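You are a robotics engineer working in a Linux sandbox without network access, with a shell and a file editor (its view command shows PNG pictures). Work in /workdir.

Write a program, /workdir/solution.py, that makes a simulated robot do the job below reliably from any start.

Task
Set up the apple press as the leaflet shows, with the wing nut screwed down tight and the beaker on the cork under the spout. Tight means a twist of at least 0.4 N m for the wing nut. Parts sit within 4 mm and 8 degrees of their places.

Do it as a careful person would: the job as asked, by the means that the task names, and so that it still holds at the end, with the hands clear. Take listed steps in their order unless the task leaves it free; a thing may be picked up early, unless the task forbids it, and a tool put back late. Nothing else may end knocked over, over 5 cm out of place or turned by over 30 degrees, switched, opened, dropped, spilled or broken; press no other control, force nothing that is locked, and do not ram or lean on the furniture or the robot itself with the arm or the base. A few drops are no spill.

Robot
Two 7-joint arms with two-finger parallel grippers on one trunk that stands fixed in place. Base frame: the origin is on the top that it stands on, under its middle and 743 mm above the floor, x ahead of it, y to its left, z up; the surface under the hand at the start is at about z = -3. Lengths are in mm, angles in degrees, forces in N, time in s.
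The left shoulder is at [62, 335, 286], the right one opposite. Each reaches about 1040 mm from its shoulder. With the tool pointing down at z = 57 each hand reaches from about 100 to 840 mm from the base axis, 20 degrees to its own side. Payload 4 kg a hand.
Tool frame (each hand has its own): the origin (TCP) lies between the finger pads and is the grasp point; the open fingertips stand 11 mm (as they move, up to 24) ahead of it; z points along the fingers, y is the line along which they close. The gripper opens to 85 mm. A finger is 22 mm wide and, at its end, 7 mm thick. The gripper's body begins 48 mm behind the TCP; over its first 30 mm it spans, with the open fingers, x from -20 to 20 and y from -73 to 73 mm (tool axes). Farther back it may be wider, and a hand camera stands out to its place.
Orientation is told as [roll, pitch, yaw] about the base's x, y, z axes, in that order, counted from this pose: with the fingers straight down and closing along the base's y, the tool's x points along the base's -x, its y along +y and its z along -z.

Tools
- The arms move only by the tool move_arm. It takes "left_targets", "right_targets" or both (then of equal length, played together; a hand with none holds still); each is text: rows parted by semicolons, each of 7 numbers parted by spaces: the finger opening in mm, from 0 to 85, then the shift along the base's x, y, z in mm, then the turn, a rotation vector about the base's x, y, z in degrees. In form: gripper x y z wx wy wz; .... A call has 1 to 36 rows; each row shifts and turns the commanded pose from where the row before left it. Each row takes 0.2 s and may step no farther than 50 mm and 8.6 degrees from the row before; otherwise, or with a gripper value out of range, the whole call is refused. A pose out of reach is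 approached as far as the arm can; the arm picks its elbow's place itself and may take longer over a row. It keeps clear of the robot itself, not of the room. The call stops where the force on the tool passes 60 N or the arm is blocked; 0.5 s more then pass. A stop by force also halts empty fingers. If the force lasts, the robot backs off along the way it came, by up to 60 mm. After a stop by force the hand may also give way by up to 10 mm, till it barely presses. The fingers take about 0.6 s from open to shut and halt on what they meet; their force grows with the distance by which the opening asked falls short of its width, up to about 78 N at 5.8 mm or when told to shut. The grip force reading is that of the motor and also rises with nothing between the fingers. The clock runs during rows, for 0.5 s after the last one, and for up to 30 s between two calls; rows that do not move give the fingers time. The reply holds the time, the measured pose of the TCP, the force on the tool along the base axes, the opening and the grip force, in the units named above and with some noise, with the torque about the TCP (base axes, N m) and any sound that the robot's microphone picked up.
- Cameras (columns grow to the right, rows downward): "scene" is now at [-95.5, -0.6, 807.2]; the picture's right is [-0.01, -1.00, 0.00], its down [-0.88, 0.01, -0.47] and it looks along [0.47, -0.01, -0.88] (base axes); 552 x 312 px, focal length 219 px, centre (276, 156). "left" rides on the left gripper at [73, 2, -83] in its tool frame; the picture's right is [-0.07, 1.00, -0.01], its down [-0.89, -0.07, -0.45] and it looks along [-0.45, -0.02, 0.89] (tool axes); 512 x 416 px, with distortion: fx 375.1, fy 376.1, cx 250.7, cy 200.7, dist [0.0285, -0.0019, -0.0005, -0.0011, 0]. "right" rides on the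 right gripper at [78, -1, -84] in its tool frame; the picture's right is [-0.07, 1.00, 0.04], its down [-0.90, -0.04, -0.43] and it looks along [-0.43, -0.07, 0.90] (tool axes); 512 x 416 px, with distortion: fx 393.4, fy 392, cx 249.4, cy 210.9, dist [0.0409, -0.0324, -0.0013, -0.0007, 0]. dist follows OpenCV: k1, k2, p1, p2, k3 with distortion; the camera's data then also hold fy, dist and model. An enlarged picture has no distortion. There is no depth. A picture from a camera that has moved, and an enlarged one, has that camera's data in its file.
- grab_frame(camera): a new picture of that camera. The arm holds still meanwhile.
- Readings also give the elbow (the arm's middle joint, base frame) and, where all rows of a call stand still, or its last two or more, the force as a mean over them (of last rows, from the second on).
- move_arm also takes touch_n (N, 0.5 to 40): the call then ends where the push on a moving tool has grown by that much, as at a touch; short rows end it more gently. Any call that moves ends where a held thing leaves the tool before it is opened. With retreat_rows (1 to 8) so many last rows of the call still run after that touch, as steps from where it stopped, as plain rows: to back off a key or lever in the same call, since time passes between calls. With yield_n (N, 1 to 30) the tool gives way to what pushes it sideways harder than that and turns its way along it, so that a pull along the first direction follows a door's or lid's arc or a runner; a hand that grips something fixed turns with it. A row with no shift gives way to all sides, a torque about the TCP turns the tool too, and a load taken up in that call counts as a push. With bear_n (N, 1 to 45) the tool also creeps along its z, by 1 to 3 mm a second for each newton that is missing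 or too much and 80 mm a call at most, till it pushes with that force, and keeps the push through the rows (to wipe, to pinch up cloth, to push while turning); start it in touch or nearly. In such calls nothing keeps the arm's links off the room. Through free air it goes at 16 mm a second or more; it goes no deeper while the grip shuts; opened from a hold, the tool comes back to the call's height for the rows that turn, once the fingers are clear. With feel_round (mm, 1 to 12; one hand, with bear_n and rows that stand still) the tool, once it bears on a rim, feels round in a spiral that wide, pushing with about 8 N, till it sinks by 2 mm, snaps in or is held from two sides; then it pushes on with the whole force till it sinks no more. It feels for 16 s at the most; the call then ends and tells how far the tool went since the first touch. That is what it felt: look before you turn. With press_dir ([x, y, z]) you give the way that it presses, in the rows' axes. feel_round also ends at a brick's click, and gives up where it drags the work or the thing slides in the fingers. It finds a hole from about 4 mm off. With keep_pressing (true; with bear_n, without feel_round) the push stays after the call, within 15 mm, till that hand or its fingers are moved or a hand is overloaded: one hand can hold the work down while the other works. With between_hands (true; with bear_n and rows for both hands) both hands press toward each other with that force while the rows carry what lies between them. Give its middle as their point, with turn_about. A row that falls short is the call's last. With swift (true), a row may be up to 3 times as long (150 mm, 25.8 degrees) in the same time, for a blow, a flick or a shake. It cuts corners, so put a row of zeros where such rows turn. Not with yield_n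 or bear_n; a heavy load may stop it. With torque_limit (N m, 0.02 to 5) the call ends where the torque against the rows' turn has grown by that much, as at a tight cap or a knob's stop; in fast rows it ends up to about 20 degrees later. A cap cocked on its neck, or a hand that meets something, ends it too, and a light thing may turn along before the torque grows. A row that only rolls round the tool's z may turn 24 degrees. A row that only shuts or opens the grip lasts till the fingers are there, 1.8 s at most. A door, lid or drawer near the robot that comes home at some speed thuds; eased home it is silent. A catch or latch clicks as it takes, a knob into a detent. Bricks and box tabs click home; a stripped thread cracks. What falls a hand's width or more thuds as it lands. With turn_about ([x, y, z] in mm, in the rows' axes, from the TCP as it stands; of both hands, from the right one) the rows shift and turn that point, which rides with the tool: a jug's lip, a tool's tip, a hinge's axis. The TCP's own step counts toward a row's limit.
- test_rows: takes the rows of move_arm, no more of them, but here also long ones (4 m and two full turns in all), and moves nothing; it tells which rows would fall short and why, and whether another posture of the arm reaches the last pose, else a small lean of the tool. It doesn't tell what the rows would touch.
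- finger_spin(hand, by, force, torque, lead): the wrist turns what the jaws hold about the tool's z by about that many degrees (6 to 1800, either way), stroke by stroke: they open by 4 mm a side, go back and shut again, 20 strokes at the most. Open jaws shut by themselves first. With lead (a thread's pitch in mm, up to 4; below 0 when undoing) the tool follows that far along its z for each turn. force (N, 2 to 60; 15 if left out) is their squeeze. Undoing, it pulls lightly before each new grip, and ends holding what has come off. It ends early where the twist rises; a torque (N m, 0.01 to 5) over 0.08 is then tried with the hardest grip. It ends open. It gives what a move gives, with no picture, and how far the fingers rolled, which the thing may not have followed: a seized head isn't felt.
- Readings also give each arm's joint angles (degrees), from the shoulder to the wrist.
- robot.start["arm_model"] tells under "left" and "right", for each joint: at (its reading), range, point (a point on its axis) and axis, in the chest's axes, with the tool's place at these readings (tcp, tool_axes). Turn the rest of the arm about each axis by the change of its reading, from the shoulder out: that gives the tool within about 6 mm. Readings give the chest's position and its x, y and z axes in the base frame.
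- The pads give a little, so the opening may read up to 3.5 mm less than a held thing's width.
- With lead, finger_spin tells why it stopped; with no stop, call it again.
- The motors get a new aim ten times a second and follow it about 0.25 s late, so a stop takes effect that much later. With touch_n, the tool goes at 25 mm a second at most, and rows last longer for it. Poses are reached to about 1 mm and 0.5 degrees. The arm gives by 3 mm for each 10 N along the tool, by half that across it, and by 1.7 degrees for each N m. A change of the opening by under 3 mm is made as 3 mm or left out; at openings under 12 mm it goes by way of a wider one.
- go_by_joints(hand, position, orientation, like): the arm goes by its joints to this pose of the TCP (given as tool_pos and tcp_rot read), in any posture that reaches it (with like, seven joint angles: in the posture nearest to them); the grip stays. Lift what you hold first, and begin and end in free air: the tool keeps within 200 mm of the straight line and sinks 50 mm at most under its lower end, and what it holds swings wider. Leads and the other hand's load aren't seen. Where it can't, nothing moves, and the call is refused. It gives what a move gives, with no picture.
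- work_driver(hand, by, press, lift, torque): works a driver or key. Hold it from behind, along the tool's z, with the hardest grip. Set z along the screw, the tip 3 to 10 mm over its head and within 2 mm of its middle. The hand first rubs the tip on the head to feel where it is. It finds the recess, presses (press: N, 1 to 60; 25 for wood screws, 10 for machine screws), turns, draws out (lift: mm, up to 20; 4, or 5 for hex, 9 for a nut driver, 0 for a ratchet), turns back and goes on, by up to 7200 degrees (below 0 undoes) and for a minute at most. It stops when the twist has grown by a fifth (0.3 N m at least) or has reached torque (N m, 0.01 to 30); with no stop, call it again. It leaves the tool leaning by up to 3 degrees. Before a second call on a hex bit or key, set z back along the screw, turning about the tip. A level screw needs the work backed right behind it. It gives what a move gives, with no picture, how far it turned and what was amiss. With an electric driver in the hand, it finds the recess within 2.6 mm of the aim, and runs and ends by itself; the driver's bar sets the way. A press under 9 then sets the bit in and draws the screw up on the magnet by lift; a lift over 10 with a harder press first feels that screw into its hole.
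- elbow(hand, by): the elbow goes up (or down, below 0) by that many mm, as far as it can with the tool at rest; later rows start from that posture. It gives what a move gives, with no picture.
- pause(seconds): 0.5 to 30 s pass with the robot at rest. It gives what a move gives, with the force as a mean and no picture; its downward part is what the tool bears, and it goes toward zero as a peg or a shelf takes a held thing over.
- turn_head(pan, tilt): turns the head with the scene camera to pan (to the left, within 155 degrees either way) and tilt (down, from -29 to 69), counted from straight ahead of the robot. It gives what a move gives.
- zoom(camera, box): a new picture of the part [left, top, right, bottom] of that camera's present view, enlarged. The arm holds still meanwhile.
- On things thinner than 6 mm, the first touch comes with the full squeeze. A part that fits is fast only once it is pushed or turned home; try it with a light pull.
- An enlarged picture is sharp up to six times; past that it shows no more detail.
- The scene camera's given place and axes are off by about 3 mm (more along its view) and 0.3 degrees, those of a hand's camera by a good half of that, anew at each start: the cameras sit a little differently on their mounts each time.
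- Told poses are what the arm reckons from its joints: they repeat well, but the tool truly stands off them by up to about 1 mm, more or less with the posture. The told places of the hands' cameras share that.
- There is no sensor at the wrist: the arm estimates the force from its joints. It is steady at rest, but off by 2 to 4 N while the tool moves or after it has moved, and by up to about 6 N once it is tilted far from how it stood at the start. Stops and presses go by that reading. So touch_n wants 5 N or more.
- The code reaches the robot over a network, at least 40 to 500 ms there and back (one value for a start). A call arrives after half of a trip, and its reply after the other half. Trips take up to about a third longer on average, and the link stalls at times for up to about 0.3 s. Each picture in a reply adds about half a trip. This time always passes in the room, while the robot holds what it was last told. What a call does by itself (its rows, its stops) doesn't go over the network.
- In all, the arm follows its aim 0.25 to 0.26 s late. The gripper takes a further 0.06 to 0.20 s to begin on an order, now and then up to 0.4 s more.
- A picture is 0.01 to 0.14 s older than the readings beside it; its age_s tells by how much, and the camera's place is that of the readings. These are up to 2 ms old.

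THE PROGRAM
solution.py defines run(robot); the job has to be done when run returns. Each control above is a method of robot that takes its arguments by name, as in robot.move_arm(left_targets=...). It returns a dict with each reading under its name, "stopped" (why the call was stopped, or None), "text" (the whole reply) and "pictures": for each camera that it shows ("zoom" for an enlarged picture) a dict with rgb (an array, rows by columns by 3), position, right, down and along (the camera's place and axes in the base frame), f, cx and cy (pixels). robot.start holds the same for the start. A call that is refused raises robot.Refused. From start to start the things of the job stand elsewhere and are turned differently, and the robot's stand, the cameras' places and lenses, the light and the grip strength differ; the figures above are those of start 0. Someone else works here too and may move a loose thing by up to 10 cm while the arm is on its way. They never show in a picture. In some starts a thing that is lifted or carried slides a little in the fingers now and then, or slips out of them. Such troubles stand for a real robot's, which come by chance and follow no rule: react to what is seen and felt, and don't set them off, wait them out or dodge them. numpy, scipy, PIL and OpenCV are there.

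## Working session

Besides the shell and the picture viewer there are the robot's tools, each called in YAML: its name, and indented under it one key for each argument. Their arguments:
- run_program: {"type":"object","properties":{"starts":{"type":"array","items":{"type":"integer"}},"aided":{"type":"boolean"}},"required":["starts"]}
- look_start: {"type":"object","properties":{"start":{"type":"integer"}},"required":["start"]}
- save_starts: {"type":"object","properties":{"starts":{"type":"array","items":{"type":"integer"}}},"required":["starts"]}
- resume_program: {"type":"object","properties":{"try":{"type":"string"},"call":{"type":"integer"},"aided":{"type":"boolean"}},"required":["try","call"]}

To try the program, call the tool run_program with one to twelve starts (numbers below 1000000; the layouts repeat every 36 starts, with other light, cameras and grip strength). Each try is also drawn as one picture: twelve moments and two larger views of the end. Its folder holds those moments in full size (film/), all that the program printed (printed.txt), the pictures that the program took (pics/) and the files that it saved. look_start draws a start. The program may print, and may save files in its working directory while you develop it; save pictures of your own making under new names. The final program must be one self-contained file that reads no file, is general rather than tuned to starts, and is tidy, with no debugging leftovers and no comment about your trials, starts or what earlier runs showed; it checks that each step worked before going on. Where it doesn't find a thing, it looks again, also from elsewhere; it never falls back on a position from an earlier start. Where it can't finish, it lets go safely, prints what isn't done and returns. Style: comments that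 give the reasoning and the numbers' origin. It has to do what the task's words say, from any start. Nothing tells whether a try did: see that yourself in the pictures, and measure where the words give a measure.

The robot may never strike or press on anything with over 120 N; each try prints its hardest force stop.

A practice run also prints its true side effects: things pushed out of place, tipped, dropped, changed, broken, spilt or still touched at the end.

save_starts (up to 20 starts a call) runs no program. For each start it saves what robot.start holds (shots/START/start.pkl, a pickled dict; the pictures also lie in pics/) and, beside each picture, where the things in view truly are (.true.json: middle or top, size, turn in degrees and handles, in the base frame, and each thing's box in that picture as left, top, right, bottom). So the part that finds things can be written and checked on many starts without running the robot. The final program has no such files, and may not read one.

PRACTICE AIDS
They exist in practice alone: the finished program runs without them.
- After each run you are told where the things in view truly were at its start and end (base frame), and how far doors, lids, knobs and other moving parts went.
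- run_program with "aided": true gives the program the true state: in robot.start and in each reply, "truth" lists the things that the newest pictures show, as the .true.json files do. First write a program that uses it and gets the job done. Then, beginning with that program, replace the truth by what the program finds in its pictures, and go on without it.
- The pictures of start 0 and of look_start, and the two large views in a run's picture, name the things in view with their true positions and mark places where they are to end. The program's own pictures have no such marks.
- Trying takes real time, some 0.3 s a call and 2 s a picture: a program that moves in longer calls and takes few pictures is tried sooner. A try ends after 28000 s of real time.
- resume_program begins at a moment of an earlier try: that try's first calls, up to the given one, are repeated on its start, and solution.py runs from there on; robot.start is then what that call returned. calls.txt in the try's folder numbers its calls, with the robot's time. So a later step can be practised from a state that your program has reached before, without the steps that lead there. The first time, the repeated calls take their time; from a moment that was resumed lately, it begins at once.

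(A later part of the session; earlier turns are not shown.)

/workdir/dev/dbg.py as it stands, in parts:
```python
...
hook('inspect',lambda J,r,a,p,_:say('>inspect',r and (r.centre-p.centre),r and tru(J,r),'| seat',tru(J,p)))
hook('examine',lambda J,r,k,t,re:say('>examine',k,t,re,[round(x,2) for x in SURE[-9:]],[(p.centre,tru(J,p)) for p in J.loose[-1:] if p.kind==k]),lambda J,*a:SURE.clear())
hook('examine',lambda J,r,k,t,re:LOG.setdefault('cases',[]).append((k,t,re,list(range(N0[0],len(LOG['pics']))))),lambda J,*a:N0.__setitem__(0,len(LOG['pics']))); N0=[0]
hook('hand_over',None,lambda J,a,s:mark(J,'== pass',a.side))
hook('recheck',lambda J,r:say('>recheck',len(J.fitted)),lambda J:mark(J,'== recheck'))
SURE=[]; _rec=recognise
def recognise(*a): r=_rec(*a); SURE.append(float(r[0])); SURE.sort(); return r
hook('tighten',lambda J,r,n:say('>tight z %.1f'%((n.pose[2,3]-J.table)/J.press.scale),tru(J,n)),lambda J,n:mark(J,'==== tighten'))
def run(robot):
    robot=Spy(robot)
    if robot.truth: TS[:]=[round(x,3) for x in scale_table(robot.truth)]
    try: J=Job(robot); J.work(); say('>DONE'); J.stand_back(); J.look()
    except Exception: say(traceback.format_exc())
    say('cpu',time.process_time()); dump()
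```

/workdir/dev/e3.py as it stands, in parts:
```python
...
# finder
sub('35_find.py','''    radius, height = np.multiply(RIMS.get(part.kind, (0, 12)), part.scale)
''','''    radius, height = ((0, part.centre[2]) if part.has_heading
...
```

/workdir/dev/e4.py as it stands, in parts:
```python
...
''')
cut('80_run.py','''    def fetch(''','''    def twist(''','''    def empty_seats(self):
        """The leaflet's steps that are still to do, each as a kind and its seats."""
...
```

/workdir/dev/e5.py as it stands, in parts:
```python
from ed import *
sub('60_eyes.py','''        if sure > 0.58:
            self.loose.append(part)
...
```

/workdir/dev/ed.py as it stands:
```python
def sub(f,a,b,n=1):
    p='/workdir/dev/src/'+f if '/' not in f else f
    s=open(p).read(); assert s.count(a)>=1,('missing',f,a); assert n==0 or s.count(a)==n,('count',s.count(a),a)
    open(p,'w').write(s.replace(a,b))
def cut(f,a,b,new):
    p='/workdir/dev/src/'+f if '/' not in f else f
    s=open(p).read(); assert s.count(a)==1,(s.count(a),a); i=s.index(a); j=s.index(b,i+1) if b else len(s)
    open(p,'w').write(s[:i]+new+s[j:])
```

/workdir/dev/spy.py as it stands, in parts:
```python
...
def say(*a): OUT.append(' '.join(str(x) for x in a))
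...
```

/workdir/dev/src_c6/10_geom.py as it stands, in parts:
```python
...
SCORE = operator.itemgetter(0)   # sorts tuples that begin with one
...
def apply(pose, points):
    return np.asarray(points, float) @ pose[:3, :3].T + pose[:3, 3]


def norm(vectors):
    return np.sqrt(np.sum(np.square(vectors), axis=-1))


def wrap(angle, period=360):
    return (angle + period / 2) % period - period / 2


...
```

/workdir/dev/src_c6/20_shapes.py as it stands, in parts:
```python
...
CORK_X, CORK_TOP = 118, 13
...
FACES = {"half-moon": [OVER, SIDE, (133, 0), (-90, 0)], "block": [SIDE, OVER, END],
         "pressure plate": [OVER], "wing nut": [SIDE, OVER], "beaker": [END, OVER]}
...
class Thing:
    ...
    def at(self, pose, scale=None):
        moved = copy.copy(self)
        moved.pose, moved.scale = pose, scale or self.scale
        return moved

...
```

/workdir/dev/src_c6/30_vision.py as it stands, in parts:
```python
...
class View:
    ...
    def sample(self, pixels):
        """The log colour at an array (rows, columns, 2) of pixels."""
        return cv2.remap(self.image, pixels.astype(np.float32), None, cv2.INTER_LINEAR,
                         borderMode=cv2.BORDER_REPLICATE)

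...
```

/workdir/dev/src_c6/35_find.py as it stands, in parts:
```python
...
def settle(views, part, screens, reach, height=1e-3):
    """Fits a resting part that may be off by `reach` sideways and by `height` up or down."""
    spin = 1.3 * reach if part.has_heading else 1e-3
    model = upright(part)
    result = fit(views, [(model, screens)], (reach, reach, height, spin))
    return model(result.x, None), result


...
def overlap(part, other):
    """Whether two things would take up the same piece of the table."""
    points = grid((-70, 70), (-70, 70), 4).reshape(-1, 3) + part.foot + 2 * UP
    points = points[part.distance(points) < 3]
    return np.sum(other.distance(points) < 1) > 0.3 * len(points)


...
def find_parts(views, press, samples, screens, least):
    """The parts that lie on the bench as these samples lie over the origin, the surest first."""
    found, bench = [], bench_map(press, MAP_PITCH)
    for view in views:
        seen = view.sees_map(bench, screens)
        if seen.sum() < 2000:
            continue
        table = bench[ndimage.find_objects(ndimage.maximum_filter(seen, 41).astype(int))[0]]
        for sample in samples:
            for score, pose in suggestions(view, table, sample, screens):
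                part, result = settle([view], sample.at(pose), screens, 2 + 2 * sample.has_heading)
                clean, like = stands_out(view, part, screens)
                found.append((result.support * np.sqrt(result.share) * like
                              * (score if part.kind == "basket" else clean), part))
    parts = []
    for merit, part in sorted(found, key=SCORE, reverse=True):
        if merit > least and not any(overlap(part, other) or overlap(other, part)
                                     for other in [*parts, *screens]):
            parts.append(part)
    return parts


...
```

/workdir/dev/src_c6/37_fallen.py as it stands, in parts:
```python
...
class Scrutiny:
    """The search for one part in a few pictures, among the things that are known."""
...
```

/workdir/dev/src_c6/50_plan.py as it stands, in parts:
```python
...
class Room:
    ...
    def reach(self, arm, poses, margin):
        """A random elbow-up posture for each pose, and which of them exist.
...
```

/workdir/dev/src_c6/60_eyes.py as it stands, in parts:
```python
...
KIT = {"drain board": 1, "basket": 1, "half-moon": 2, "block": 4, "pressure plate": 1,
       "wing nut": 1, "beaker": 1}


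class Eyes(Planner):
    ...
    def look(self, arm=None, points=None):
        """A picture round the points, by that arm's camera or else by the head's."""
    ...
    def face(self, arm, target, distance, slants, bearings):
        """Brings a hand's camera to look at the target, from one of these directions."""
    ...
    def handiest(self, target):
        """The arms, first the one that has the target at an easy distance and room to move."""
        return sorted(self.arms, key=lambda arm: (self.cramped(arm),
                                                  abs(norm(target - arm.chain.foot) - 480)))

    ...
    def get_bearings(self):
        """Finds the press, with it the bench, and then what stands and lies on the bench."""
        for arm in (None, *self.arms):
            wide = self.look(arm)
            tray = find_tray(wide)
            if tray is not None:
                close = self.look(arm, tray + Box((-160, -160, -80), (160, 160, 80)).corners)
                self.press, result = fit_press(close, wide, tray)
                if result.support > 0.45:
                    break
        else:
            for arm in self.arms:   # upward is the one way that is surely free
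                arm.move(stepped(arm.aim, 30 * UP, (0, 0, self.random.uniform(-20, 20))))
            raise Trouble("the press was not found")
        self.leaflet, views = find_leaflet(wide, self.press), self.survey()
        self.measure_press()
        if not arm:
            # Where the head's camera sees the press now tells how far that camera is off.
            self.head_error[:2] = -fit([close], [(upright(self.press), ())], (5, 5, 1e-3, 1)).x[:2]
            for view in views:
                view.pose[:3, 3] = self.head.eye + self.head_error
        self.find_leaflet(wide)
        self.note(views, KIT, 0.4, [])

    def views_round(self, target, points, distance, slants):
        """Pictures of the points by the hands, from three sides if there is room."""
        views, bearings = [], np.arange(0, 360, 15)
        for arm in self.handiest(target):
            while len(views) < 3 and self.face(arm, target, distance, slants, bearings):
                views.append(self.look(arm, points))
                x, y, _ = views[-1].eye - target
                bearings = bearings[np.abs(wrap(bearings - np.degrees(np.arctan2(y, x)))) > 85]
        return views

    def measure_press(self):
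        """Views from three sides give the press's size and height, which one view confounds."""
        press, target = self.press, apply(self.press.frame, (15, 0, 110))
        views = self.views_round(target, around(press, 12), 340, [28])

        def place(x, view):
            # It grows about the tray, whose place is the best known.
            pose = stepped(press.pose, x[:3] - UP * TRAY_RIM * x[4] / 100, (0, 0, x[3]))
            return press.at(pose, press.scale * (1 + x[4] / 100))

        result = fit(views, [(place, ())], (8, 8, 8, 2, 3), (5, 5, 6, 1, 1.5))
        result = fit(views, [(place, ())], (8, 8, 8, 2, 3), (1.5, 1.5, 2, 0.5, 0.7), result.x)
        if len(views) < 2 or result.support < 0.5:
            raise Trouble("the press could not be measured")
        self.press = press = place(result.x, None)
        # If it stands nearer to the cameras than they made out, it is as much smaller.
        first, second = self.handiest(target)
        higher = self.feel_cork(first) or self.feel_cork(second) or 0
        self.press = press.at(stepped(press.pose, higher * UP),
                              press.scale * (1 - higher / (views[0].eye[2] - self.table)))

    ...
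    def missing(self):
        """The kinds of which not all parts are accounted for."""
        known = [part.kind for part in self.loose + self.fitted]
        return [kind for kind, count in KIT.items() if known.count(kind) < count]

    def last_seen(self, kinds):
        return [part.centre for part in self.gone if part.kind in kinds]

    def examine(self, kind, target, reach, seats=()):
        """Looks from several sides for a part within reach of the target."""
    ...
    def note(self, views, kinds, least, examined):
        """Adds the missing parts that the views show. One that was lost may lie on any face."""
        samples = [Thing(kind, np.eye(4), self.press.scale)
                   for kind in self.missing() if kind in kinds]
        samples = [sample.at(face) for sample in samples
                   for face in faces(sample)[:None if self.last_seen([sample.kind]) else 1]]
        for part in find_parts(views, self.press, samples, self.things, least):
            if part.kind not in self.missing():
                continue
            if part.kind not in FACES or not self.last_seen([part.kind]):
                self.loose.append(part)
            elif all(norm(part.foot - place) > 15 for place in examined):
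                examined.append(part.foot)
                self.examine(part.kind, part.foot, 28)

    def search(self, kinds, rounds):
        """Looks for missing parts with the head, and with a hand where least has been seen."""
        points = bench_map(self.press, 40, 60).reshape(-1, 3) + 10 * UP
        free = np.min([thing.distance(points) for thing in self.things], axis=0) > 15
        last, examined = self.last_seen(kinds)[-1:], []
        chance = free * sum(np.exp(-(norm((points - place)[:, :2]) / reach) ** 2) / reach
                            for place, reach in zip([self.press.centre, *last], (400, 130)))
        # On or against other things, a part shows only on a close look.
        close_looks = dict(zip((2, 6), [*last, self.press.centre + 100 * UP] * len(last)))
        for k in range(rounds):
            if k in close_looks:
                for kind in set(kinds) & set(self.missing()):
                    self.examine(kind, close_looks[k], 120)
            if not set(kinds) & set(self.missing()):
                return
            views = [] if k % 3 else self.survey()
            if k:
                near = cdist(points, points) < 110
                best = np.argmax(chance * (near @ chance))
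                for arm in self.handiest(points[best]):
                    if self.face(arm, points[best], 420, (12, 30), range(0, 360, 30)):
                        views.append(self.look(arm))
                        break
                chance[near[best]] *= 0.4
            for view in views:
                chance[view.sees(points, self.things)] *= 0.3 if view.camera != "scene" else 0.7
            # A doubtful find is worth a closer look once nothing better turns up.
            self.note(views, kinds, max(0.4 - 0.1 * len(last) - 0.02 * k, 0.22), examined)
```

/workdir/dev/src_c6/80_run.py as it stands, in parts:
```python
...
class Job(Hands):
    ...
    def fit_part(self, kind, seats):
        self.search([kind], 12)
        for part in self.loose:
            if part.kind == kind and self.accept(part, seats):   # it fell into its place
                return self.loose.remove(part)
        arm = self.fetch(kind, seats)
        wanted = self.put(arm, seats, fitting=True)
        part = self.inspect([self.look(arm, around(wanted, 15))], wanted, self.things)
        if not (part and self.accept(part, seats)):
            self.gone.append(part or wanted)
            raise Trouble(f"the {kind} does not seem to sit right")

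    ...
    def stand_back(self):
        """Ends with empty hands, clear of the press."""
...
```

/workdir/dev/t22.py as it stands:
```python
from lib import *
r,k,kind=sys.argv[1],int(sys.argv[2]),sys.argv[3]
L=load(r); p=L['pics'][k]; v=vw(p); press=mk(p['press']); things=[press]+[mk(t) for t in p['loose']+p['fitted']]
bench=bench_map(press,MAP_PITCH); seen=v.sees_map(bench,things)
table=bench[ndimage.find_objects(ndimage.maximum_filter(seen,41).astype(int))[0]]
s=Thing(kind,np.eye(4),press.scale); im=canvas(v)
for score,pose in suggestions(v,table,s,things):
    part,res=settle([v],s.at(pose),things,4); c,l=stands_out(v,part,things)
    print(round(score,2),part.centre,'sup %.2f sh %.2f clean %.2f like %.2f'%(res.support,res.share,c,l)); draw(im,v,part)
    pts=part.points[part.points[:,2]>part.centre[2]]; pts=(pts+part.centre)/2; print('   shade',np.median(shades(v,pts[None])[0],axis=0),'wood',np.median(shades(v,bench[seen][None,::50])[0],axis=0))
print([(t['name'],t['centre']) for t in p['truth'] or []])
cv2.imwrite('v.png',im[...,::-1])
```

```bash
cd /workdir/dev; export OMP_NUM_THREADS=1 OPENBLAS_NUM_THREADS=1; cat > e1.py <<'E'
from ed import *
sub('35_find.py','''    """The parts that lie on the bench as these samples lie over the origin, the surest first."""''',
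'''    """Merits and parts that lie on the bench as the samples do over the origin, the best first."""''')
sub('35_find.py','''    parts = []
    for merit, part in sorted(found, key=SCORE, reverse=True):
        if merit > least and not any(overlap(part, other) or overlap(other, part)
                                     for other in [*parts, *screens]):
            parts.append(part)
    return parts
''','''    taken = list(screens)
    for merit, part in sorted(found, key=SCORE, reverse=True):
        if merit > least and not any(overlap(part, each) or overlap(each, part) for each in taken):
            taken.append(part)
            yield merit, part
''')
sub('35_find.py','''                part, result = settle([view], sample.at(pose), screens, 2 + 2 * sample.has_heading)
''','''                part, result = settle([view], sample.at(pose), screens, 2 + 2 * sample.has_heading)
                if part.has_heading:   # its shadow may have drawn the suggestion farther aside
                    part, result = settle([view], part, screens, 4)
''')
cut('60_eyes.py','''        for part in find_parts(views''','''    def search(''','''        for merit, part in find_parts(views, self.press, samples, self.things, least):
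            if part.kind not in self.missing():
                continue
            if part.kind not in FACES or (merit > PLAIN and not self.last_seen([part.kind])):
                self.loose.append(part)
            elif all(norm(part.foot - place) > 15 for place in examined):
                examined.append(part.foot)
                self.examine(part.kind, part.foot, 28)

''')
sub('60_eyes.py','''"wing nut": 1, "beaker": 1}
''','''"wing nut": 1, "beaker": 1}
PLAIN = 0.4   # a find of less merit may as well be the wood's grain or a shadow
''')
sub('60_eyes.py','self.note(views, KIT, 0.4, [])','self.note(views, KIT, PLAIN, [])')
sub('60_eyes.py','def search(self, kinds, rounds):','def search(self, kinds, rounds, seats=()):')
cut('60_eyes.py','''        # On or against other things, a part''','''            if not set(kinds) & set''','''        close_looks = self.close_looks(last[0], seats) if last and seats else {}
        for k in range(rounds):
            if k in close_looks and kinds[0] in self.missing():
                self.examine(kinds[0], *close_looks[k])
''')
sub('60_eyes.py','''    def search(self''','''    def close_looks(self, last, seats):
        """In which round to examine which place: on or against other things, a lost part shows
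        only on a close look. It may be at its seat, under where it was last, or on the base."""
        board = apply(self.press.frame, (35, 0, CORK_TOP))
        return {1: (np.mean(seats, axis=0)[:3, 3], 80, seats),
                3: (np.r_[last[:2], self.table], 120), 5: (board, 150)}

    def search(self''')
sub('60_eyes.py','max(0.4 - 0.1 * len(last) - 0.02 * k, 0.22)','max(PLAIN - 0.1 * len(last) - 0.03 * k, 0.18)')
cut('60_eyes.py','''        views, bearings = [], np.arange(0, 360, 15)''','''    def measure_press''','''        views, bearings = [], np.arange(0, 360, 15)
        unlike = np.full(len(bearings), 180)
        for least, arm in itertools.product((85, 40), self.handiest(target)):
            while (len(views) < 2 + (least > 40)
                   and self.face(arm, target, distance, slants, bearings[unlike > least])):
                views.append(self.look(arm, points))
                x, y, _ = views[-1].eye - target
                unlike = np.minimum(unlike, np.abs(wrap(bearings - np.degrees(np.arctan2(y, x)))))
        return views

''')
D='/workdir/dev/dbg.py'
sub(D,'lambda J,r,k,t,re:','lambda J,r,k,t,re,*se:',2)
sub(D,'append((k,t,re,list(','append((k,t,(re,*se),list(')
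sub(D,'SURE=[]; _rec=recognise','SURE=[]; _rec=Scrutiny.recognise')
sub(D,"SURE.sort(); return r\n","SURE.sort(); return r\nScrutiny.recognise=recognise\n")
E
python3 e1.py; sed -i 's/part,res=settle(\[v\],s.at(pose),things,4);/part,res=settle([v],s.at(pose),things,4); part,res=settle([v],part,things,4);/' t22.py; python3 t22.py 033_start28 24 block | head -2; cat t21.py mkcases.py; grep -n "find_parts" *.py | head
```

```text
0.71 [ 177.22 -433.36    5.33] sup 0.84 sh 1.00 clean 0.60 like 0.62
   shade [4.54 0.25 0.05] wood [4.92 0.22 0.17]
from lib import *
class M(Eyes):
    things=None
    def __init__(s,c):
        P=c['P']; s.press=mk(P[0]['press']); s.things=[TRUNK,s.press]+[mk(t) for t in P[0]['loose']+P[0]['fitted']]; s.V=[vw(p) for p in P]; s.loose=[]; s.nf=len(P[0]['fitted'])
    def views_round(s,*a): return s.V
S=[]; _r=Scrutiny.recognise; _p=Scrutiny.plausible
def rec(s,*a): r=_r(s,*a); S.append(r); return r
def pl(s,c): r=_p(s,c); S.append((len(c),r)); return r
Scrutiny.recognise=rec; Scrutiny.plausible=pl
if __name__=='__main__':
  C=pickle.load(open(sys.argv[1],'rb')); sel=[int(a) for a in sys.argv[3:]]
  for n,c in enumerate(C):
    if (n not in sel) if sel else n%2!=int(sys.argv[2]): continue
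    if sys.argv[1]=='c33.pkl' and n in(3,4,5,6,12,33,34,40,41,43,58,59,60,61,65,63,66,67): continue
    t0=time.time(); m=M(c); S.clear(); k=c['kind']; target,reach,seats=c['target'],c['reach'],()
    if target[2]>100:
        pl_=[p for kk,p in LEAFLET if kk==k][1 if k=='block' and m.nf>=6 else 0]; seats=[m.press.pose@shift(*np.multiply(p[:3],m.press.scale))@turn(z=p[3]) for p in pl_]
        target,reach=np.mean(seats,axis=0)[:3,3],80
    m.examine(k,target,reach,seats)
    if not S: print(n,'no views'); continue
    (n0,cc),(sure,th)=S; T=[t for t in c['true'] if norm((t['centre']-target)[:2])<reach+15]
    e=min([(norm(th.centre-t['centre']),t['tilt']) for t in T]+[(999,0)]) if th else (999,0)
    near=min([norm(cc-t['centre']).min(initial=999) for t in T]+[999])
    ok=(sure>.35)==bool(T) and (not T or e[0]<5)
    print('%2d'%n,k[:2],reach,'true' if T else 'none','%d/%d near %.0f'%(len(cc),n0,near),'sure %.2f d %.0f tilt %d/%.0f'%(sure,*e,tilt_of(th.pose) if th else 0),'%.0fs'%(time.time()-t0),'' if ok else '<<<',flush=True)
from lib import *
# cases for the close look: views, known things, true places
out=[]
for d in sorted(sum([glob.glob('/workdir/runs/%s_*'%a) for a in sys.argv[2:]],[])):
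    L=pickle.load(open(d+'/log.pkl','rb'))
    for c in L.get('cases',[]):
        kind,target,reach,K=c if len(c)==4 else (c[0],c[1],28,c[2])
        if not K: continue
        P=[L['pics'][k] for k in K]
        T={tuple(t['centre']):t for p in P for t in p['truth'] or [] if KIND.get(t['name'])==kind}
        known=[mk(t) for t in P[0]['loose']+P[0]['fitted']]
        T=[t for t in T.values() if not any(k.kind==kind and norm(k.centre-t['centre'])<9 for k in known)]
        out.append(dict(name=d.split('/')[-1],kind=kind,target=target,reach=reach,K=K,P=P,true=T,blind=not any(p['truth'] for p in P)))
        print(len(out)-1,out[-1]['name'][:3],out[-1]['name'][9:],kind[:5],reach,K[0],len(K),[(t['centre'],t['tilt']) for t in T if norm((t['centre']-target)[:2])<reach+15],'BLIND'*out[-1]['blind'])
pickle.dump(out,open(sys.argv[1],'wb'))
e1.py:21:cut('60_eyes.py','''        for part in find_parts(views''','''    def search(''','''        for merit, part in find_parts(views, self.press, samples, self.things, least):
e3.py:79:cut('35_find.py','def find_parts','''                clean, like =''','''def find_parts(views, press, samples, screens, least):
e3.py:140:        for part in find_parts(views, self.press, samples, self.things, least):
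t3.py:10:        t0=time.time(); F=find_parts(V,press,list(SHADES),[press,lf]+[Thing("foot",shift(*Chain(st,h).foot),solids=[Box((-50,-50,-12),(50,50,4))]) for h in ("left","right")]); out=[]; left=list(parts)
```

```bash
cd /workdir/dev; python3 - <<'E'
from ed import *
sub('80_run.py','self.search([kind], 12)','self.search([kind], 12, seats)')
sub('/workdir/dev/mkcases.py',"        if not K: continue\n","        seats=()\n        if isinstance(reach,tuple): reach,seats=reach[0],(reach[1] if reach[1:] else ())\n        if not K: continue\n")
sub('/workdir/dev/mkcases.py',"reach=reach,","reach=reach,seats=seats,")
sub('/workdir/dev/t21.py',"c['reach'],()\n    if target[2]>100:","c['reach'],c.get('seats',())\n    if target[2]>100 and 'seats' not in c:")
sub('/workdir/dev/dbg.py',"    except Exception: say(traceback.format_exc())\n","    except Exception:\n        say(traceback.format_exc())\n        try: J.stand_back(); J.look()\n        except Exception: say(traceback.format_exc())\n")
E
./build.sh aid.py spy.py dbg.py
```

```text
(no output)
```

run_program:
  starts: [28,109,115,118,119,139,30,32,33,34,35,155]
  aided: true

```text
start 28: the program ran to its end; ended at 1266 s after 479 calls; force stops 0; side effects: none; picture: runs/034_start28/film.png
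truly, at the start (base frame, mm): drain board middle [508.0, 144.0, 5.0], turned 48.0 degrees; press basket middle [175.0, 153.0, 28.0], turned 109.0 degrees; half-moon plate middle [186.0, 300.0, 6.0], turned 92.0 degrees; half-moon plate middle [297.0, 224.0, 6.0], turned -90.0 degrees; notched block middle [327.0, -321.0, 4.0], turned 78.0 degrees; notched block middle [471.0, -250.0, 4.0], turned 56.0 degrees; notched block middle [308.0, -409.0, 4.0], turned -142.0 degrees; notched block middle [177.0, -432.0, 4.0], turned 6.0 degrees; pressure plate middle [460.0, 405.0, 4.0], turned 160.0 degrees; enamel beaker middle [447.0, -57.0, 19.0], turned -55.0 degrees; wing nut middle [448.0, -372.0, 6.0], turned -125.0 degrees; press leaflet middle [660.0, -295.0, 121.0], turned -85.0 degrees
truly, at the end (base frame, mm): drain board middle [317.0, -9.0, 83.0], turned 7.0 degrees; press basket middle [317.0, -10.0, 113.0], turned 105.0 degrees; half-moon plate middle [290.0, -9.0, 143.0], turned 88.0 degrees; half-moon plate middle [341.0, -10.0, 143.0], turned -92.0 degrees; notched block middle [316.0, -32.0, 160.0], turned -2.0 degrees; notched block middle [317.0, 14.0, 160.0], turned 179.0 degrees; notched block middle [294.0, -9.0, 175.0], turned -91.0 degrees; pressure plate middle [317.0, -10.0, 194.0], turned 100.0 degrees; enamel beaker middle [312.0, -121.0, 33.0], turned -75.0 degrees; wing nut middle [317.0, -9.0, 215.0], turned -155.0 degrees; press leaflet middle [660.0, -295.0, 121.0], turned -85.0 degrees

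start 109: the program ran to its end; ended at 847 s after 377 calls; force stops 0; side effects: none; picture: runs/034_start109/film.png
truly, at the start (base frame, mm): drain board middle [424.0, 137.0, 7.0], turned -28.0 degrees; press basket middle [187.0, 214.0, 29.0], turned 167.0 degrees; half-moon plate middle [327.0, 438.0, 8.0], turned 87.0 degrees; half-moon plate middle [451.0, 297.0, 8.0], turned 20.0 degrees; notched block middle [367.0, -301.0, 6.0], turned -19.0 degrees; notched block middle [116.0, -87.0, 6.0], turned -137.0 degrees; notched block middle [305.0, -364.0, 6.0], turned -122.0 degrees; notched block middle [-25.0, -255.0, 6.0], turned 2.0 degrees; pressure plate middle [541.0, 400.0, 6.0], turned 45.0 degrees; enamel beaker middle [205.0, -417.0, 21.0], turned -27.0 degrees; wing nut middle [186.0, -289.0, 8.0], turned -54.0 degrees; press leaflet middle [568.0, -331.0, 136.0], turned -96.0 degrees
truly, at the end (base frame, mm): drain board middle [258.0, 43.0, 83.0], turned -62.0 degrees; press basket middle [259.0, 44.0, 113.0], turned 115.0 degrees; half-moon plate middle [233.0, 45.0, 141.0], turned 87.0 degrees; half-moon plate middle [283.0, 42.0, 141.0], turned -93.0 degrees; notched block middle [235.0, 43.0, 172.0], turned -94.0 degrees; notched block middle [280.0, 41.0, 172.0], turned 86.0 degrees; pressure plate middle [258.0, 42.0, 191.0], turned -38.0 degrees; enamel beaker middle [252.0, -68.0, 34.0], turned -150.0 degrees; wing nut middle [257.0, 42.0, 211.0], turned -143.0 degrees

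start 115: the program ran to its end; ended at 1078 s after 454 calls; force stops 0; side effects: none; picture: runs/034_start115/film.png
truly, at the start (base frame, mm): drain board middle [461.0, 196.0, 5.0], turned -57.0 degrees; press basket middle [132.0, 166.0, 29.0], turned 27.0 degrees; half-moon plate middle [427.0, 362.0, 6.0], turned 84.0 degrees; half-moon plate middle [452.0, -71.0, 6.0], turned 142.0 degrees; notched block middle [292.0, -18.0, 4.0], turned -174.0 degrees; notched block middle [197.0, -120.0, 4.0], turned -115.0 degrees; notched block middle [254.0, -352.0, 4.0], turned -13.0 degrees; notched block middle [438.0, 541.0, 4.0], turned -58.0 degrees; pressure plate middle [298.0, -252.0, 4.0], turned -102.0 degrees; enamel beaker middle [453.0, -186.0, 20.0], turned 91.0 degrees; wing nut middle [285.0, 387.0, 6.0], turned 65.0 degrees; press leaflet middle [689.0, -168.0, 129.0], turned -71.0 degrees
truly, at the end (base frame, mm): drain board middle [314.0, 155.0, 84.0], turned -52.0 degrees; press basket middle [314.0, 156.0, 115.0], turned 22.0 degrees; half-moon plate middle [340.0, 158.0, 145.0], turned -84.0 degrees; half-moon plate middle [289.0, 154.0, 145.0], turned 96.0 degrees; notched block middle [337.0, 157.0, 178.0], turned -83.0 degrees; notched block middle [317.0, 132.0, 162.0], turned -174.0 degrees; notched block middle [292.0, 153.0, 177.0], turned -84.0 degrees; notched block middle [312.0, 179.0, 162.0], turned -174.0 degrees; pressure plate middle [314.0, 155.0, 197.0], turned -88.0 degrees; enamel beaker middle [326.0, 42.0, 33.0], turned -8.0 degrees; wing nut middle [313.0, 155.0, 218.0], turned -25.0 degrees; press leaflet middle [689.0, -168.0, 129.0], turned -71.0 degrees

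start 118: the program ran to its end; ended at 925 s after 391 calls; force stops 0; side effects: none; picture: runs/034_start118/film.png
truly, at the start (base frame, mm): drain board middle [467.0, 550.0, 4.0], turned 179.0 degrees; press basket middle [-3.0, 512.0, 27.0], turned 173.0 degrees; half-moon plate middle [61.0, 648.0, 5.0], turned -67.0 degrees; half-moon plate middle [456.0, 815.0, 5.0], turned -2.0 degrees; notched block middle [269.0, 47.0, 3.0], turned -81.0 degrees; notched block middle [282.0, 150.0, 3.0], turned -14.0 degrees; notched block middle [379.0, -9.0, 3.0], turned -58.0 degrees; notched block middle [111.0, 181.0, 3.0], turned -91.0 degrees; pressure plate middle [265.0, 729.0, 3.0], turned -32.0 degrees; enamel beaker middle [405.0, 83.0, 18.0], turned 55.0 degrees; wing nut middle [429.0, 270.0, 5.0], turned -90.0 degrees; press leaflet middle [610.0, 88.0, 125.0], turned -90.0 degrees
truly, at the end (base frame, mm): drain board middle [225.0, 353.0, 85.0], turned 138.0 degrees; press basket middle [223.0, 354.0, 117.0], turned 76.0 degrees; half-moon plate middle [251.0, 356.0, 148.0], turned -86.0 degrees; half-moon plate middle [197.0, 351.0, 148.0], turned 94.0 degrees; notched block middle [248.0, 355.0, 182.0], turned -86.0 degrees; notched block middle [227.0, 329.0, 166.0], turned 4.0 degrees; notched block middle [200.0, 352.0, 182.0], turned -86.0 degrees; notched block middle [222.0, 377.0, 166.0], turned 4.0 degrees; pressure plate middle [224.0, 353.0, 202.0], turned -72.0 degrees; enamel beaker middle [234.0, 235.0, 32.0], turned -25.0 degrees; wing nut middle [224.0, 354.0, 224.0], turned -33.0 degrees; press leaflet middle [610.0, 88.0, 125.0], turned -90.0 degrees

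start 119: the program ran to its end; ended at 3152 s after 883 calls; force stops 0; side effects: none; picture: runs/034_start119/film.png
truly, at the start (base frame, mm): drain board middle [340.0, 266.0, 10.0], turned -109.0 degrees; press basket middle [415.0, -216.0, 35.0], turned -128.0 degrees; half-moon plate middle [76.0, 144.0, 11.0], turned -95.0 degrees; half-moon plate middle [140.0, -9.0, 11.0], turned 72.0 degrees; notched block middle [766.0, -214.0, 9.0], turned -19.0 degrees; notched block middle [608.0, -144.0, 9.0], turned -51.0 degrees; notched block middle [924.0, 32.0, 9.0], turned 95.0 degrees; notched block middle [586.0, 149.0, 9.0], turned 87.0 degrees; pressure plate middle [234.0, -61.0, 9.0], turned 9.0 degrees; enamel beaker middle [727.0, -67.0, 25.0], turned -36.0 degrees; wing nut middle [714.0, 57.0, 11.0], turned 133.0 degrees
truly, at the end (base frame, mm): drain board middle [476.0, -11.0, 95.0], turned -10.0 degrees; press basket middle [477.0, -10.0, 128.0], turned -130.0 degrees; half-moon plate middle [477.0, 18.0, 160.0], turned -1.0 degrees; half-moon plate middle [477.0, -38.0, 160.0], turned 179.0 degrees; notched block middle [480.0, 15.0, 195.0], turned 0.0 degrees; notched block middle [503.0, -9.0, 179.0], turned -90.0 degrees; notched block middle [975.0, -23.0, 9.0], turned 94.0 degrees; notched block middle [453.0, -11.0, 179.0], turned 90.0 degrees; pressure plate middle [234.0, -61.0, 9.0], turned 9.0 degrees; enamel beaker middle [727.0, -67.0, 25.0], turned -36.0 degrees; wing nut middle [714.0, 57.0, 11.0], turned 133.0 degrees

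start 139: the program ran to its end; ended at 1299 s after 547 calls; force stops 0; side effects: none; picture: runs/034_start139/film.png
truly, at the start (base frame, mm): drain board middle [363.0, 211.0, 6.0], turned -165.0 degrees; press basket middle [320.0, -278.0, 32.0], turned -173.0 degrees; half-moon plate middle [13.0, -119.0, 7.0], turned 80.0 degrees; half-moon plate middle [195.0, 22.0, 7.0], turned -131.0 degrees; notched block middle [506.0, 63.0, 5.0], turned 18.0 degrees; notched block middle [693.0, -299.0, 5.0], turned -114.0 degrees; notched block middle [650.0, 34.0, 5.0], turned -86.0 degrees; notched block middle [783.0, 13.0, 5.0], turned -155.0 degrees; pressure plate middle [270.0, -150.0, 5.0], turned -90.0 degrees; enamel beaker middle [778.0, -81.0, 22.0], turned 9.0 degrees; wing nut middle [906.0, -31.0, 7.0], turned -5.0 degrees
truly, at the end (base frame, mm): drain board middle [440.0, -55.0, 93.0], turned 135.0 degrees; press basket middle [441.0, -54.0, 127.0], turned -174.0 degrees; half-moon plate middle [441.0, -27.0, 160.0], turned -1.0 degrees; half-moon plate middle [440.0, -83.0, 160.0], turned 179.0 degrees; notched block middle [465.0, -56.0, 179.0], turned 89.0 degrees; notched block middle [440.0, -82.0, 196.0], turned -1.0 degrees; notched block middle [415.0, -55.0, 179.0], turned -91.0 degrees; notched block middle [442.0, -30.0, 196.0], turned 179.0 degrees; pressure plate middle [440.0, -55.0, 217.0], turned -90.0 degrees; enamel beaker middle [566.0, -59.0, 37.0], turned 104.0 degrees; wing nut middle [439.0, -56.0, 240.0], turned -59.0 degrees

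start 30: the program ran to its end; ended at 757 s after 365 calls; force stops 0; side effects: none; picture: runs/034_start30/film.png
truly, at the start (base frame, mm): drain board middle [493.0, 132.0, 1.0], turned 149.0 degrees; press basket middle [129.0, 14.0, 24.0], turned 90.0 degrees; half-moon plate middle [317.0, 181.0, 2.0], turned -134.0 degrees; half-moon plate middle [314.0, -476.0, 2.0], turned -82.0 degrees; notched block middle [55.0, -191.0, 0.0], turned 33.0 degrees; notched block middle [341.0, -251.0, 0.0], turned -111.0 degrees; notched block middle [417.0, -89.0, 0.0], turned 9.0 degrees; notched block middle [156.0, -276.0, 0.0], turned -16.0 degrees; pressure plate middle [409.0, 441.0, 0.0], turned 125.0 degrees; enamel beaker middle [468.0, -16.0, 15.0], turned -158.0 degrees; wing nut middle [311.0, 439.0, 2.0], turned -42.0 degrees
truly, at the end (base frame, mm): drain board middle [291.0, 12.0, 80.0], turned 129.0 degrees; press basket middle [292.0, 12.0, 111.0], turned 87.0 degrees; half-moon plate middle [266.0, 13.0, 140.0], turned 89.0 degrees; notched block middle [268.0, 11.0, 173.0], turned -92.0 degrees; pressure plate middle [292.0, 11.0, 192.0], turned 45.0 degrees; enamel beaker middle [290.0, -103.0, 29.0], turned -138.0 degrees; wing nut middle [291.0, 11.0, 214.0], turned -55.0 degrees; press leaflet middle [645.0, -258.0, 129.0], turned -93.0 degrees

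start 32: the program ran to its end; ended at 1003 s after 447 calls; force stops 0; side effects: none; picture: runs/034_start32/film.png
truly, at the start (base frame, mm): drain board middle [454.0, 70.0, 2.0], turned -130.0 degrees; press basket middle [163.0, 164.0, 25.0], turned -166.0 degrees; half-moon plate middle [501.0, 213.0, 3.0], turned -115.0 degrees; half-moon plate middle [251.0, -440.0, 3.0], turned 171.0 degrees; notched block middle [423.0, -99.0, 1.0], turned 63.0 degrees; notched block middle [105.0, -218.0, 1.0], turned -162.0 degrees; notched block middle [379.0, -336.0, 1.0], turned 172.0 degrees; notched block middle [390.0, -487.0, 1.0], turned 100.0 degrees; pressure plate middle [351.0, 362.0, 1.0], turned -34.0 degrees; enamel beaker middle [313.0, -522.0, 17.0], turned -50.0 degrees; wing nut middle [180.0, 334.0, 3.0], turned 27.0 degrees
truly, at the end (base frame, mm): drain board middle [273.0, -62.0, 82.0], turned -11.0 degrees; press basket middle [274.0, -62.0, 113.0], turned -168.0 degrees; half-moon plate middle [298.0, -63.0, 143.0], turned -93.0 degrees; half-moon plate middle [247.0, -60.0, 143.0], turned 87.0 degrees; notched block middle [273.0, -38.0, 160.0], turned 176.0 degrees; notched block middle [271.0, -85.0, 160.0], turned 177.0 degrees; notched block middle [248.0, -60.0, 176.0], turned 87.0 degrees; pressure plate middle [271.0, -61.0, 195.0], turned -154.0 degrees; enamel beaker middle [265.0, -176.0, 30.0], turned -95.0 degrees; wing nut middle [272.0, -62.0, 217.0], turned 83.0 degrees

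start 33: the program ran to its end; ended at 904 s after 411 calls; force stops 0; side effects: none; picture: runs/034_start33/film.png
truly, at the start (base frame, mm): drain board middle [463.0, -166.0, 1.0], turned -17.0 degrees; press basket middle [156.0, -115.0, 25.0], turned 149.0 degrees; half-moon plate middle [518.0, 104.0, 2.0], turned 135.0 degrees; half-moon plate middle [415.0, 70.0, 2.0], turned -121.0 degrees; notched block middle [237.0, -506.0, 0.0], turned -173.0 degrees; notched block middle [344.0, -480.0, 0.0], turned 74.0 degrees; notched block middle [446.0, -436.0, 0.0], turned -170.0 degrees; pressure plate middle [116.0, 56.0, 0.0], turned -32.0 degrees; enamel beaker middle [163.0, -327.0, 16.0], turned -44.0 degrees; wing nut middle [433.0, -338.0, 2.0], turned 158.0 degrees
truly, at the end (base frame, mm): drain board middle [300.0, -182.0, 82.0], turned 23.0 degrees; press basket middle [301.0, -180.0, 113.0], turned -122.0 degrees; half-moon plate middle [273.0, -180.0, 144.0], turned 88.0 degrees; half-moon plate middle [327.0, -182.0, 144.0], turned -92.0 degrees; notched block middle [276.0, -180.0, 177.0], turned -92.0 degrees; pressure plate middle [299.0, -182.0, 197.0], turned -92.0 degrees; enamel beaker middle [299.0, -299.0, 30.0], turned -84.0 degrees; wing nut middle [299.0, -182.0, 218.0], turned 96.0 degrees; press leaflet middle [644.0, -397.0, 117.0], turned -94.0 degrees

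start 34: the program ran to its end; ended at 1091 s after 270 calls; force stops 0; side effects: none; picture: runs/034_start34/film.png
truly, at the start (base frame, mm): drain board middle [453.0, 425.0, 4.0], turned -11.0 degrees; press basket middle [49.0, 480.0, 30.0], turned 34.0 degrees; half-moon plate middle [439.0, 622.0, 5.0], turned 58.0 degrees; half-moon plate middle [445.0, 729.0, 5.0], turned 178.0 degrees; notched block middle [280.0, 51.0, 3.0], turned -49.0 degrees; notched block middle [252.0, -247.0, 3.0], turned 62.0 degrees; notched block middle [264.0, -35.0, 3.0], turned 4.0 degrees; notched block middle [396.0, 121.0, 3.0], turned 30.0 degrees; pressure plate middle [23.0, 661.0, 3.0], turned 70.0 degrees; enamel beaker middle [93.0, 223.0, 20.0], turned 168.0 degrees; wing nut middle [388.0, -150.0, 5.0], turned -90.0 degrees; press leaflet middle [591.0, -47.0, 135.0], turned -85.0 degrees
truly, at the end (base frame, mm): drain board middle [279.0, 307.0, 91.0], turned -14.0 degrees; press basket middle [280.0, 305.0, 125.0], turned -6.0 degrees; half-moon plate middle [439.0, 622.0, 5.0], turned 58.0 degrees; half-moon plate middle [445.0, 729.0, 5.0], turned 178.0 degrees; notched block middle [280.0, 51.0, 3.0], turned -49.0 degrees; notched block middle [252.0, -247.0, 3.0], turned 62.0 degrees; notched block middle [264.0, -35.0, 3.0], turned 4.0 degrees; notched block middle [396.0, 121.0, 3.0], turned 30.0 degrees; pressure plate middle [23.0, 661.0, 3.0], turned 70.0 degrees; enamel beaker middle [93.0, 223.0, 20.0], turned 168.0 degrees; wing nut middle [388.0, -150.0, 5.0], turned -90.0 degrees

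start 35: the program ran to its end; ended at 952 s after 382 calls; force stops 0; side effects: none; picture: runs/034_start35/film.png
truly, at the start (base frame, mm): drain board middle [719.0, 170.0, 4.0], turned 25.0 degrees; press basket middle [270.0, 344.0, 29.0], turned 51.0 degrees; half-moon plate middle [767.0, 383.0, 5.0], turned 133.0 degrees; half-moon plate middle [463.0, 469.0, 5.0], turned 132.0 degrees; notched block middle [181.0, -132.0, 3.0], turned -135.0 degrees; notched block middle [148.0, 151.0, 3.0], turned -36.0 degrees; notched block middle [308.0, 67.0, 3.0], turned 105.0 degrees; notched block middle [289.0, -78.0, 3.0], turned -21.0 degrees; pressure plate middle [578.0, 514.0, 3.0], turned 94.0 degrees; enamel beaker middle [460.0, 48.0, 20.0], turned -56.0 degrees; wing nut middle [168.0, 217.0, 5.0], turned -15.0 degrees; press leaflet middle [503.0, -191.0, 129.0], turned -129.0 degrees
truly, at the end (base frame, mm): drain board middle [446.0, 222.0, 91.0], turned -11.0 degrees; press basket middle [446.0, 220.0, 125.0], turned 52.0 degrees; half-moon plate middle [467.0, 201.0, 157.0], turned -135.0 degrees; half-moon plate middle [425.0, 241.0, 157.0], turned 45.0 degrees; notched block middle [428.0, 240.0, 193.0], turned -135.0 degrees; notched block middle [428.0, 203.0, 176.0], turned 135.0 degrees; notched block middle [464.0, 238.0, 176.0], turned 134.0 degrees; notched block middle [463.0, 204.0, 193.0], turned 45.0 degrees; pressure plate middle [446.0, 222.0, 214.0], turned 55.0 degrees; enamel beaker middle [357.0, 134.0, 35.0], turned -56.0 degrees; wing nut middle [446.0, 222.0, 238.0], turned -82.0 degrees; press leaflet middle [503.0, -191.0, 129.0], turned -129.0 degrees

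start 155: the program ran to its end; ended at 1183 s after 431 calls; force stops 0; side effects: none; picture: runs/034_start155/film.png
truly, at the start (base frame, mm): drain board middle [340.0, 266.0, 10.0], turned -109.0 degrees; press basket middle [414.0, -216.0, 35.0], turned -128.0 degrees; half-moon plate middle [76.0, 144.0, 11.0], turned -95.0 degrees; half-moon plate middle [140.0, -9.0, 11.0], turned 72.0 degrees; notched block middle [766.0, -215.0, 9.0], turned -19.0 degrees; notched block middle [608.0, -145.0, 9.0], turned -51.0 degrees; notched block middle [924.0, 32.0, 9.0], turned 95.0 degrees; notched block middle [586.0, 148.0, 9.0], turned 87.0 degrees; pressure plate middle [234.0, -61.0, 9.0], turned 9.0 degrees; enamel beaker middle [727.0, -67.0, 25.0], turned -36.0 degrees; wing nut middle [714.0, 57.0, 11.0], turned 133.0 degrees; press leaflet middle [778.0, 337.0, 128.0], turned -1.0 degrees
truly, at the end (base frame, mm): drain board middle [477.0, -10.0, 95.0], turned -130.0 degrees; press basket middle [478.0, -8.0, 128.0], turned -133.0 degrees; half-moon plate middle [477.0, 18.0, 160.0], turned 0.0 degrees; half-moon plate middle [477.0, -37.0, 160.0], turned -180.0 degrees; notched block middle [476.0, 14.0, 195.0], turned 0.0 degrees; notched block middle [477.0, -35.0, 195.0], turned -179.0 degrees; notched block middle [452.0, -10.0, 179.0], turned 91.0 degrees; pressure plate middle [477.0, -10.0, 216.0], turned 29.0 degrees; enamel beaker middle [601.0, -11.0, 40.0], turned 9.0 degrees; wing nut middle [477.0, -11.0, 239.0], turned 177.0 degrees; press leaflet middle [778.0, 337.0, 128.0], turned -1.0 degrees
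```

```bash
cd /workdir/dev; python3 sm.py 034; python3 fin.py 034
```

```text
start28 DONE calls 479 t 1266 grip 97 ['tight z 221.5'] 
   109 the half-moon is not where it was. 
   219 the left arm was stopped: stopped in row 10 (left hand): the held thing left the tool. 
   335 the right arm was stopped: stopped in row 6 (right hand): the held thing left the tool. 
start30 DONE calls 365 t 757 grip 49 ['tight z 220.8']  
start32 DONE calls 447 t 1003 grip 39 ['tight z 223.2'] 
   179 the block is not where it was. 
   399 the beaker does not go down to its place. 
start33 DONE calls 411 t 904 grip 70 ['tight z 219.5'] slide@83 bas 3mm/1d slide@399 bea 3mm/0dL 
start34 FAILED calls 270 t 1091 grip 50 [] 
   72 the left arm was stopped: stopped in row 8 (left hand): the held thing left the tool. 
   171 the basket does not go down to its place. slide@175 bas 7mm/2d 
   179 there is no place to put the basket down. 
   185 there is no place to put the basket down. 
   193 there is no place to put the basket down. 
   201 there is no place to put the basket down. 
   209 there is no place to put the basket down. 
   217 there is no place to put the basket down. 
   225 there is no place to put the basket down. 
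   233 there is no place to put the basket down. 
   241 there is no place to put the basket down. 
   249 there is no place to put the basket down. 
start35 DONE calls 382 t 951 grip 80 ['tight z 221.1'] 
   260 the left arm did not get there: stopped (left hand): the held thing left the tool. 
start109 DONE calls 377 t 847 grip 48 ['tight z 221.0'] slide@242 pre 5mm/1d 
start115 DONE calls 454 t 1078 grip 66 ['tight z 219.9'] 
   223 the left arm was stopped: stopped in row 30 (left hand): the held thing left the tool. 
   269 the pressure plate is not where it was. 
start118 DONE calls 391 t 924 grip 72 ['tight z 221.8'] slide@81 bas 2mm/16dL 
start119 FAILED calls 883 t 3151 grip 77 [] 
   17 the press could not be measured. 
   26 the press could not be measured. 
   35 the press could not be measured. slide@112 bas 6mm/1d slide@197 blo 12mm/18dL 
   218 the block does not go down to its place. slide@280 blo 11mm/15dL 
   297 the block is not where it was. 
   347 no block was found within reach. 
   398 no block was found within reach. 
   447 no block was found within reach. 
   502 no block was found within reach. 
   553 no block was found within reach. 
   605 no block was found within reach. ...19
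start139 DONE calls 545 t 1299 grip 85 ['tight z 220.9'] 
   42 the drain board is not where it was. slide@262 blo 13mm/18dL 
   265 the right arm did not get there: stopped (right hand): the held thing left the tool. 
   372 the right arm was stopped: stopped in row 6 (right hand): the held thing left the tool. slide@533 bea 16mm/1dL 
start155 DONE calls 431 t 1183 grip 78 ['tight z 219.9'] 
   218 the left arm did not get there: stopped (left hand): the held thing left the tool. 
start109 axis[-0.3  0.4  0.3] dr1.4 ba2.8 ha1.8 ha1.8 bl0.8 bl1.2 bl0.7 bl1.1 pr1.0 be1.9 wi0.0
start115 axis[ 0.9 -0.2  0.2] dr1.2 ba1.5 ha1.2 ha2.5 bl1.2 bl1.6 bl2.1 bl1.9 pr1.0 be1.0 wi0.3
start118 axis[-0.1 -1.3  0.6] dr1.4 ba1.0 ha0.7 ha1.3 bl1.0 bl1.8 bl0.7 bl1.0 pr1.3 be2.6 wi1.4
start119 axis[0. 0. 1.] dr2.0 ba1.1 ha1.2 ha1.3 bl2.4 bl1.8 bl501.9![ 472.3  -14.1 -169.1] y4 t0 bl1.0 pr323.3![-244.   -49.6 -206.3] y0 t0 be140.0![127.  -57.3 -13.3] y0 t0 wi334.2![ 236.4   66.8 -226.5] y0 t0
start139 axis[ 1.2 -0.1  1. ] dr1.6 ba2.9 ha1.6 ha2.1 bl0.8 bl1.6 bl1.5 bl2.7 pr1.5 be2.5 wi0.2
start155 axis[-0.3  0.7  1. ] dr1.2 ba3.2![1.  3.  0.5] y0 t0 ha1.3 ha2.0 bl1.0 bl1.5 bl0.9 bl1.3 pr1.1 be2.6 wi1.3
start28 axis[-0.6 -1.   1.4] dr0.6 ba1.1 ha2.1 ha2.0 bl1.1 bl1.3 bl1.2 bl1.2 pr1.4 be2.6 wi1.7
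start30 axis[0.4 0.3 0.2] dr1.1 ba1.6 ha1.4 ha1.6 bl1.9 bl1.4 bl1.2 bl0.8 pr1.0 be2.7 wi1.7
start32 axis[-0.4  0.9 -0.2] dr1.1 ba2.1 ha1.0 ha1.6 bl1.0 bl0.4 bl1.6 bl1.8 pr1.6 be1.8 wi2.0
start33 axis[ 0.6 -0.   0.6] dr1.0 ba2.8 ha1.6 ha1.8 bl1.5 bl0.8 bl1.5 pr0.5 be3.5![1.3 2.9 1.4] y0 t0 wi0.4
start34 axis[ 0.   0.  -0.2] dr1.2 ba3.0![ 2.9  0.5 -0.6] y0 t0 ha372.1![-305.8  146.4 -153.2] y-35 t0 ha467.3![-412.4  157.7 -153.2] y85 t0 bl289.9![ 231.2  -12.  -174.5] y-52 t0 bl558.2![ 527.4  -54.7 -174.5] y59 t0 bl362.7![ 316.3  -32
start35 axis[-0.6 -0.3  0.4] dr0.4 ba2.1 ha1.2 ha1.5 bl0.2 bl1.1 bl1.9 bl0.9 pr0.3 be1.8 wi0.9
```

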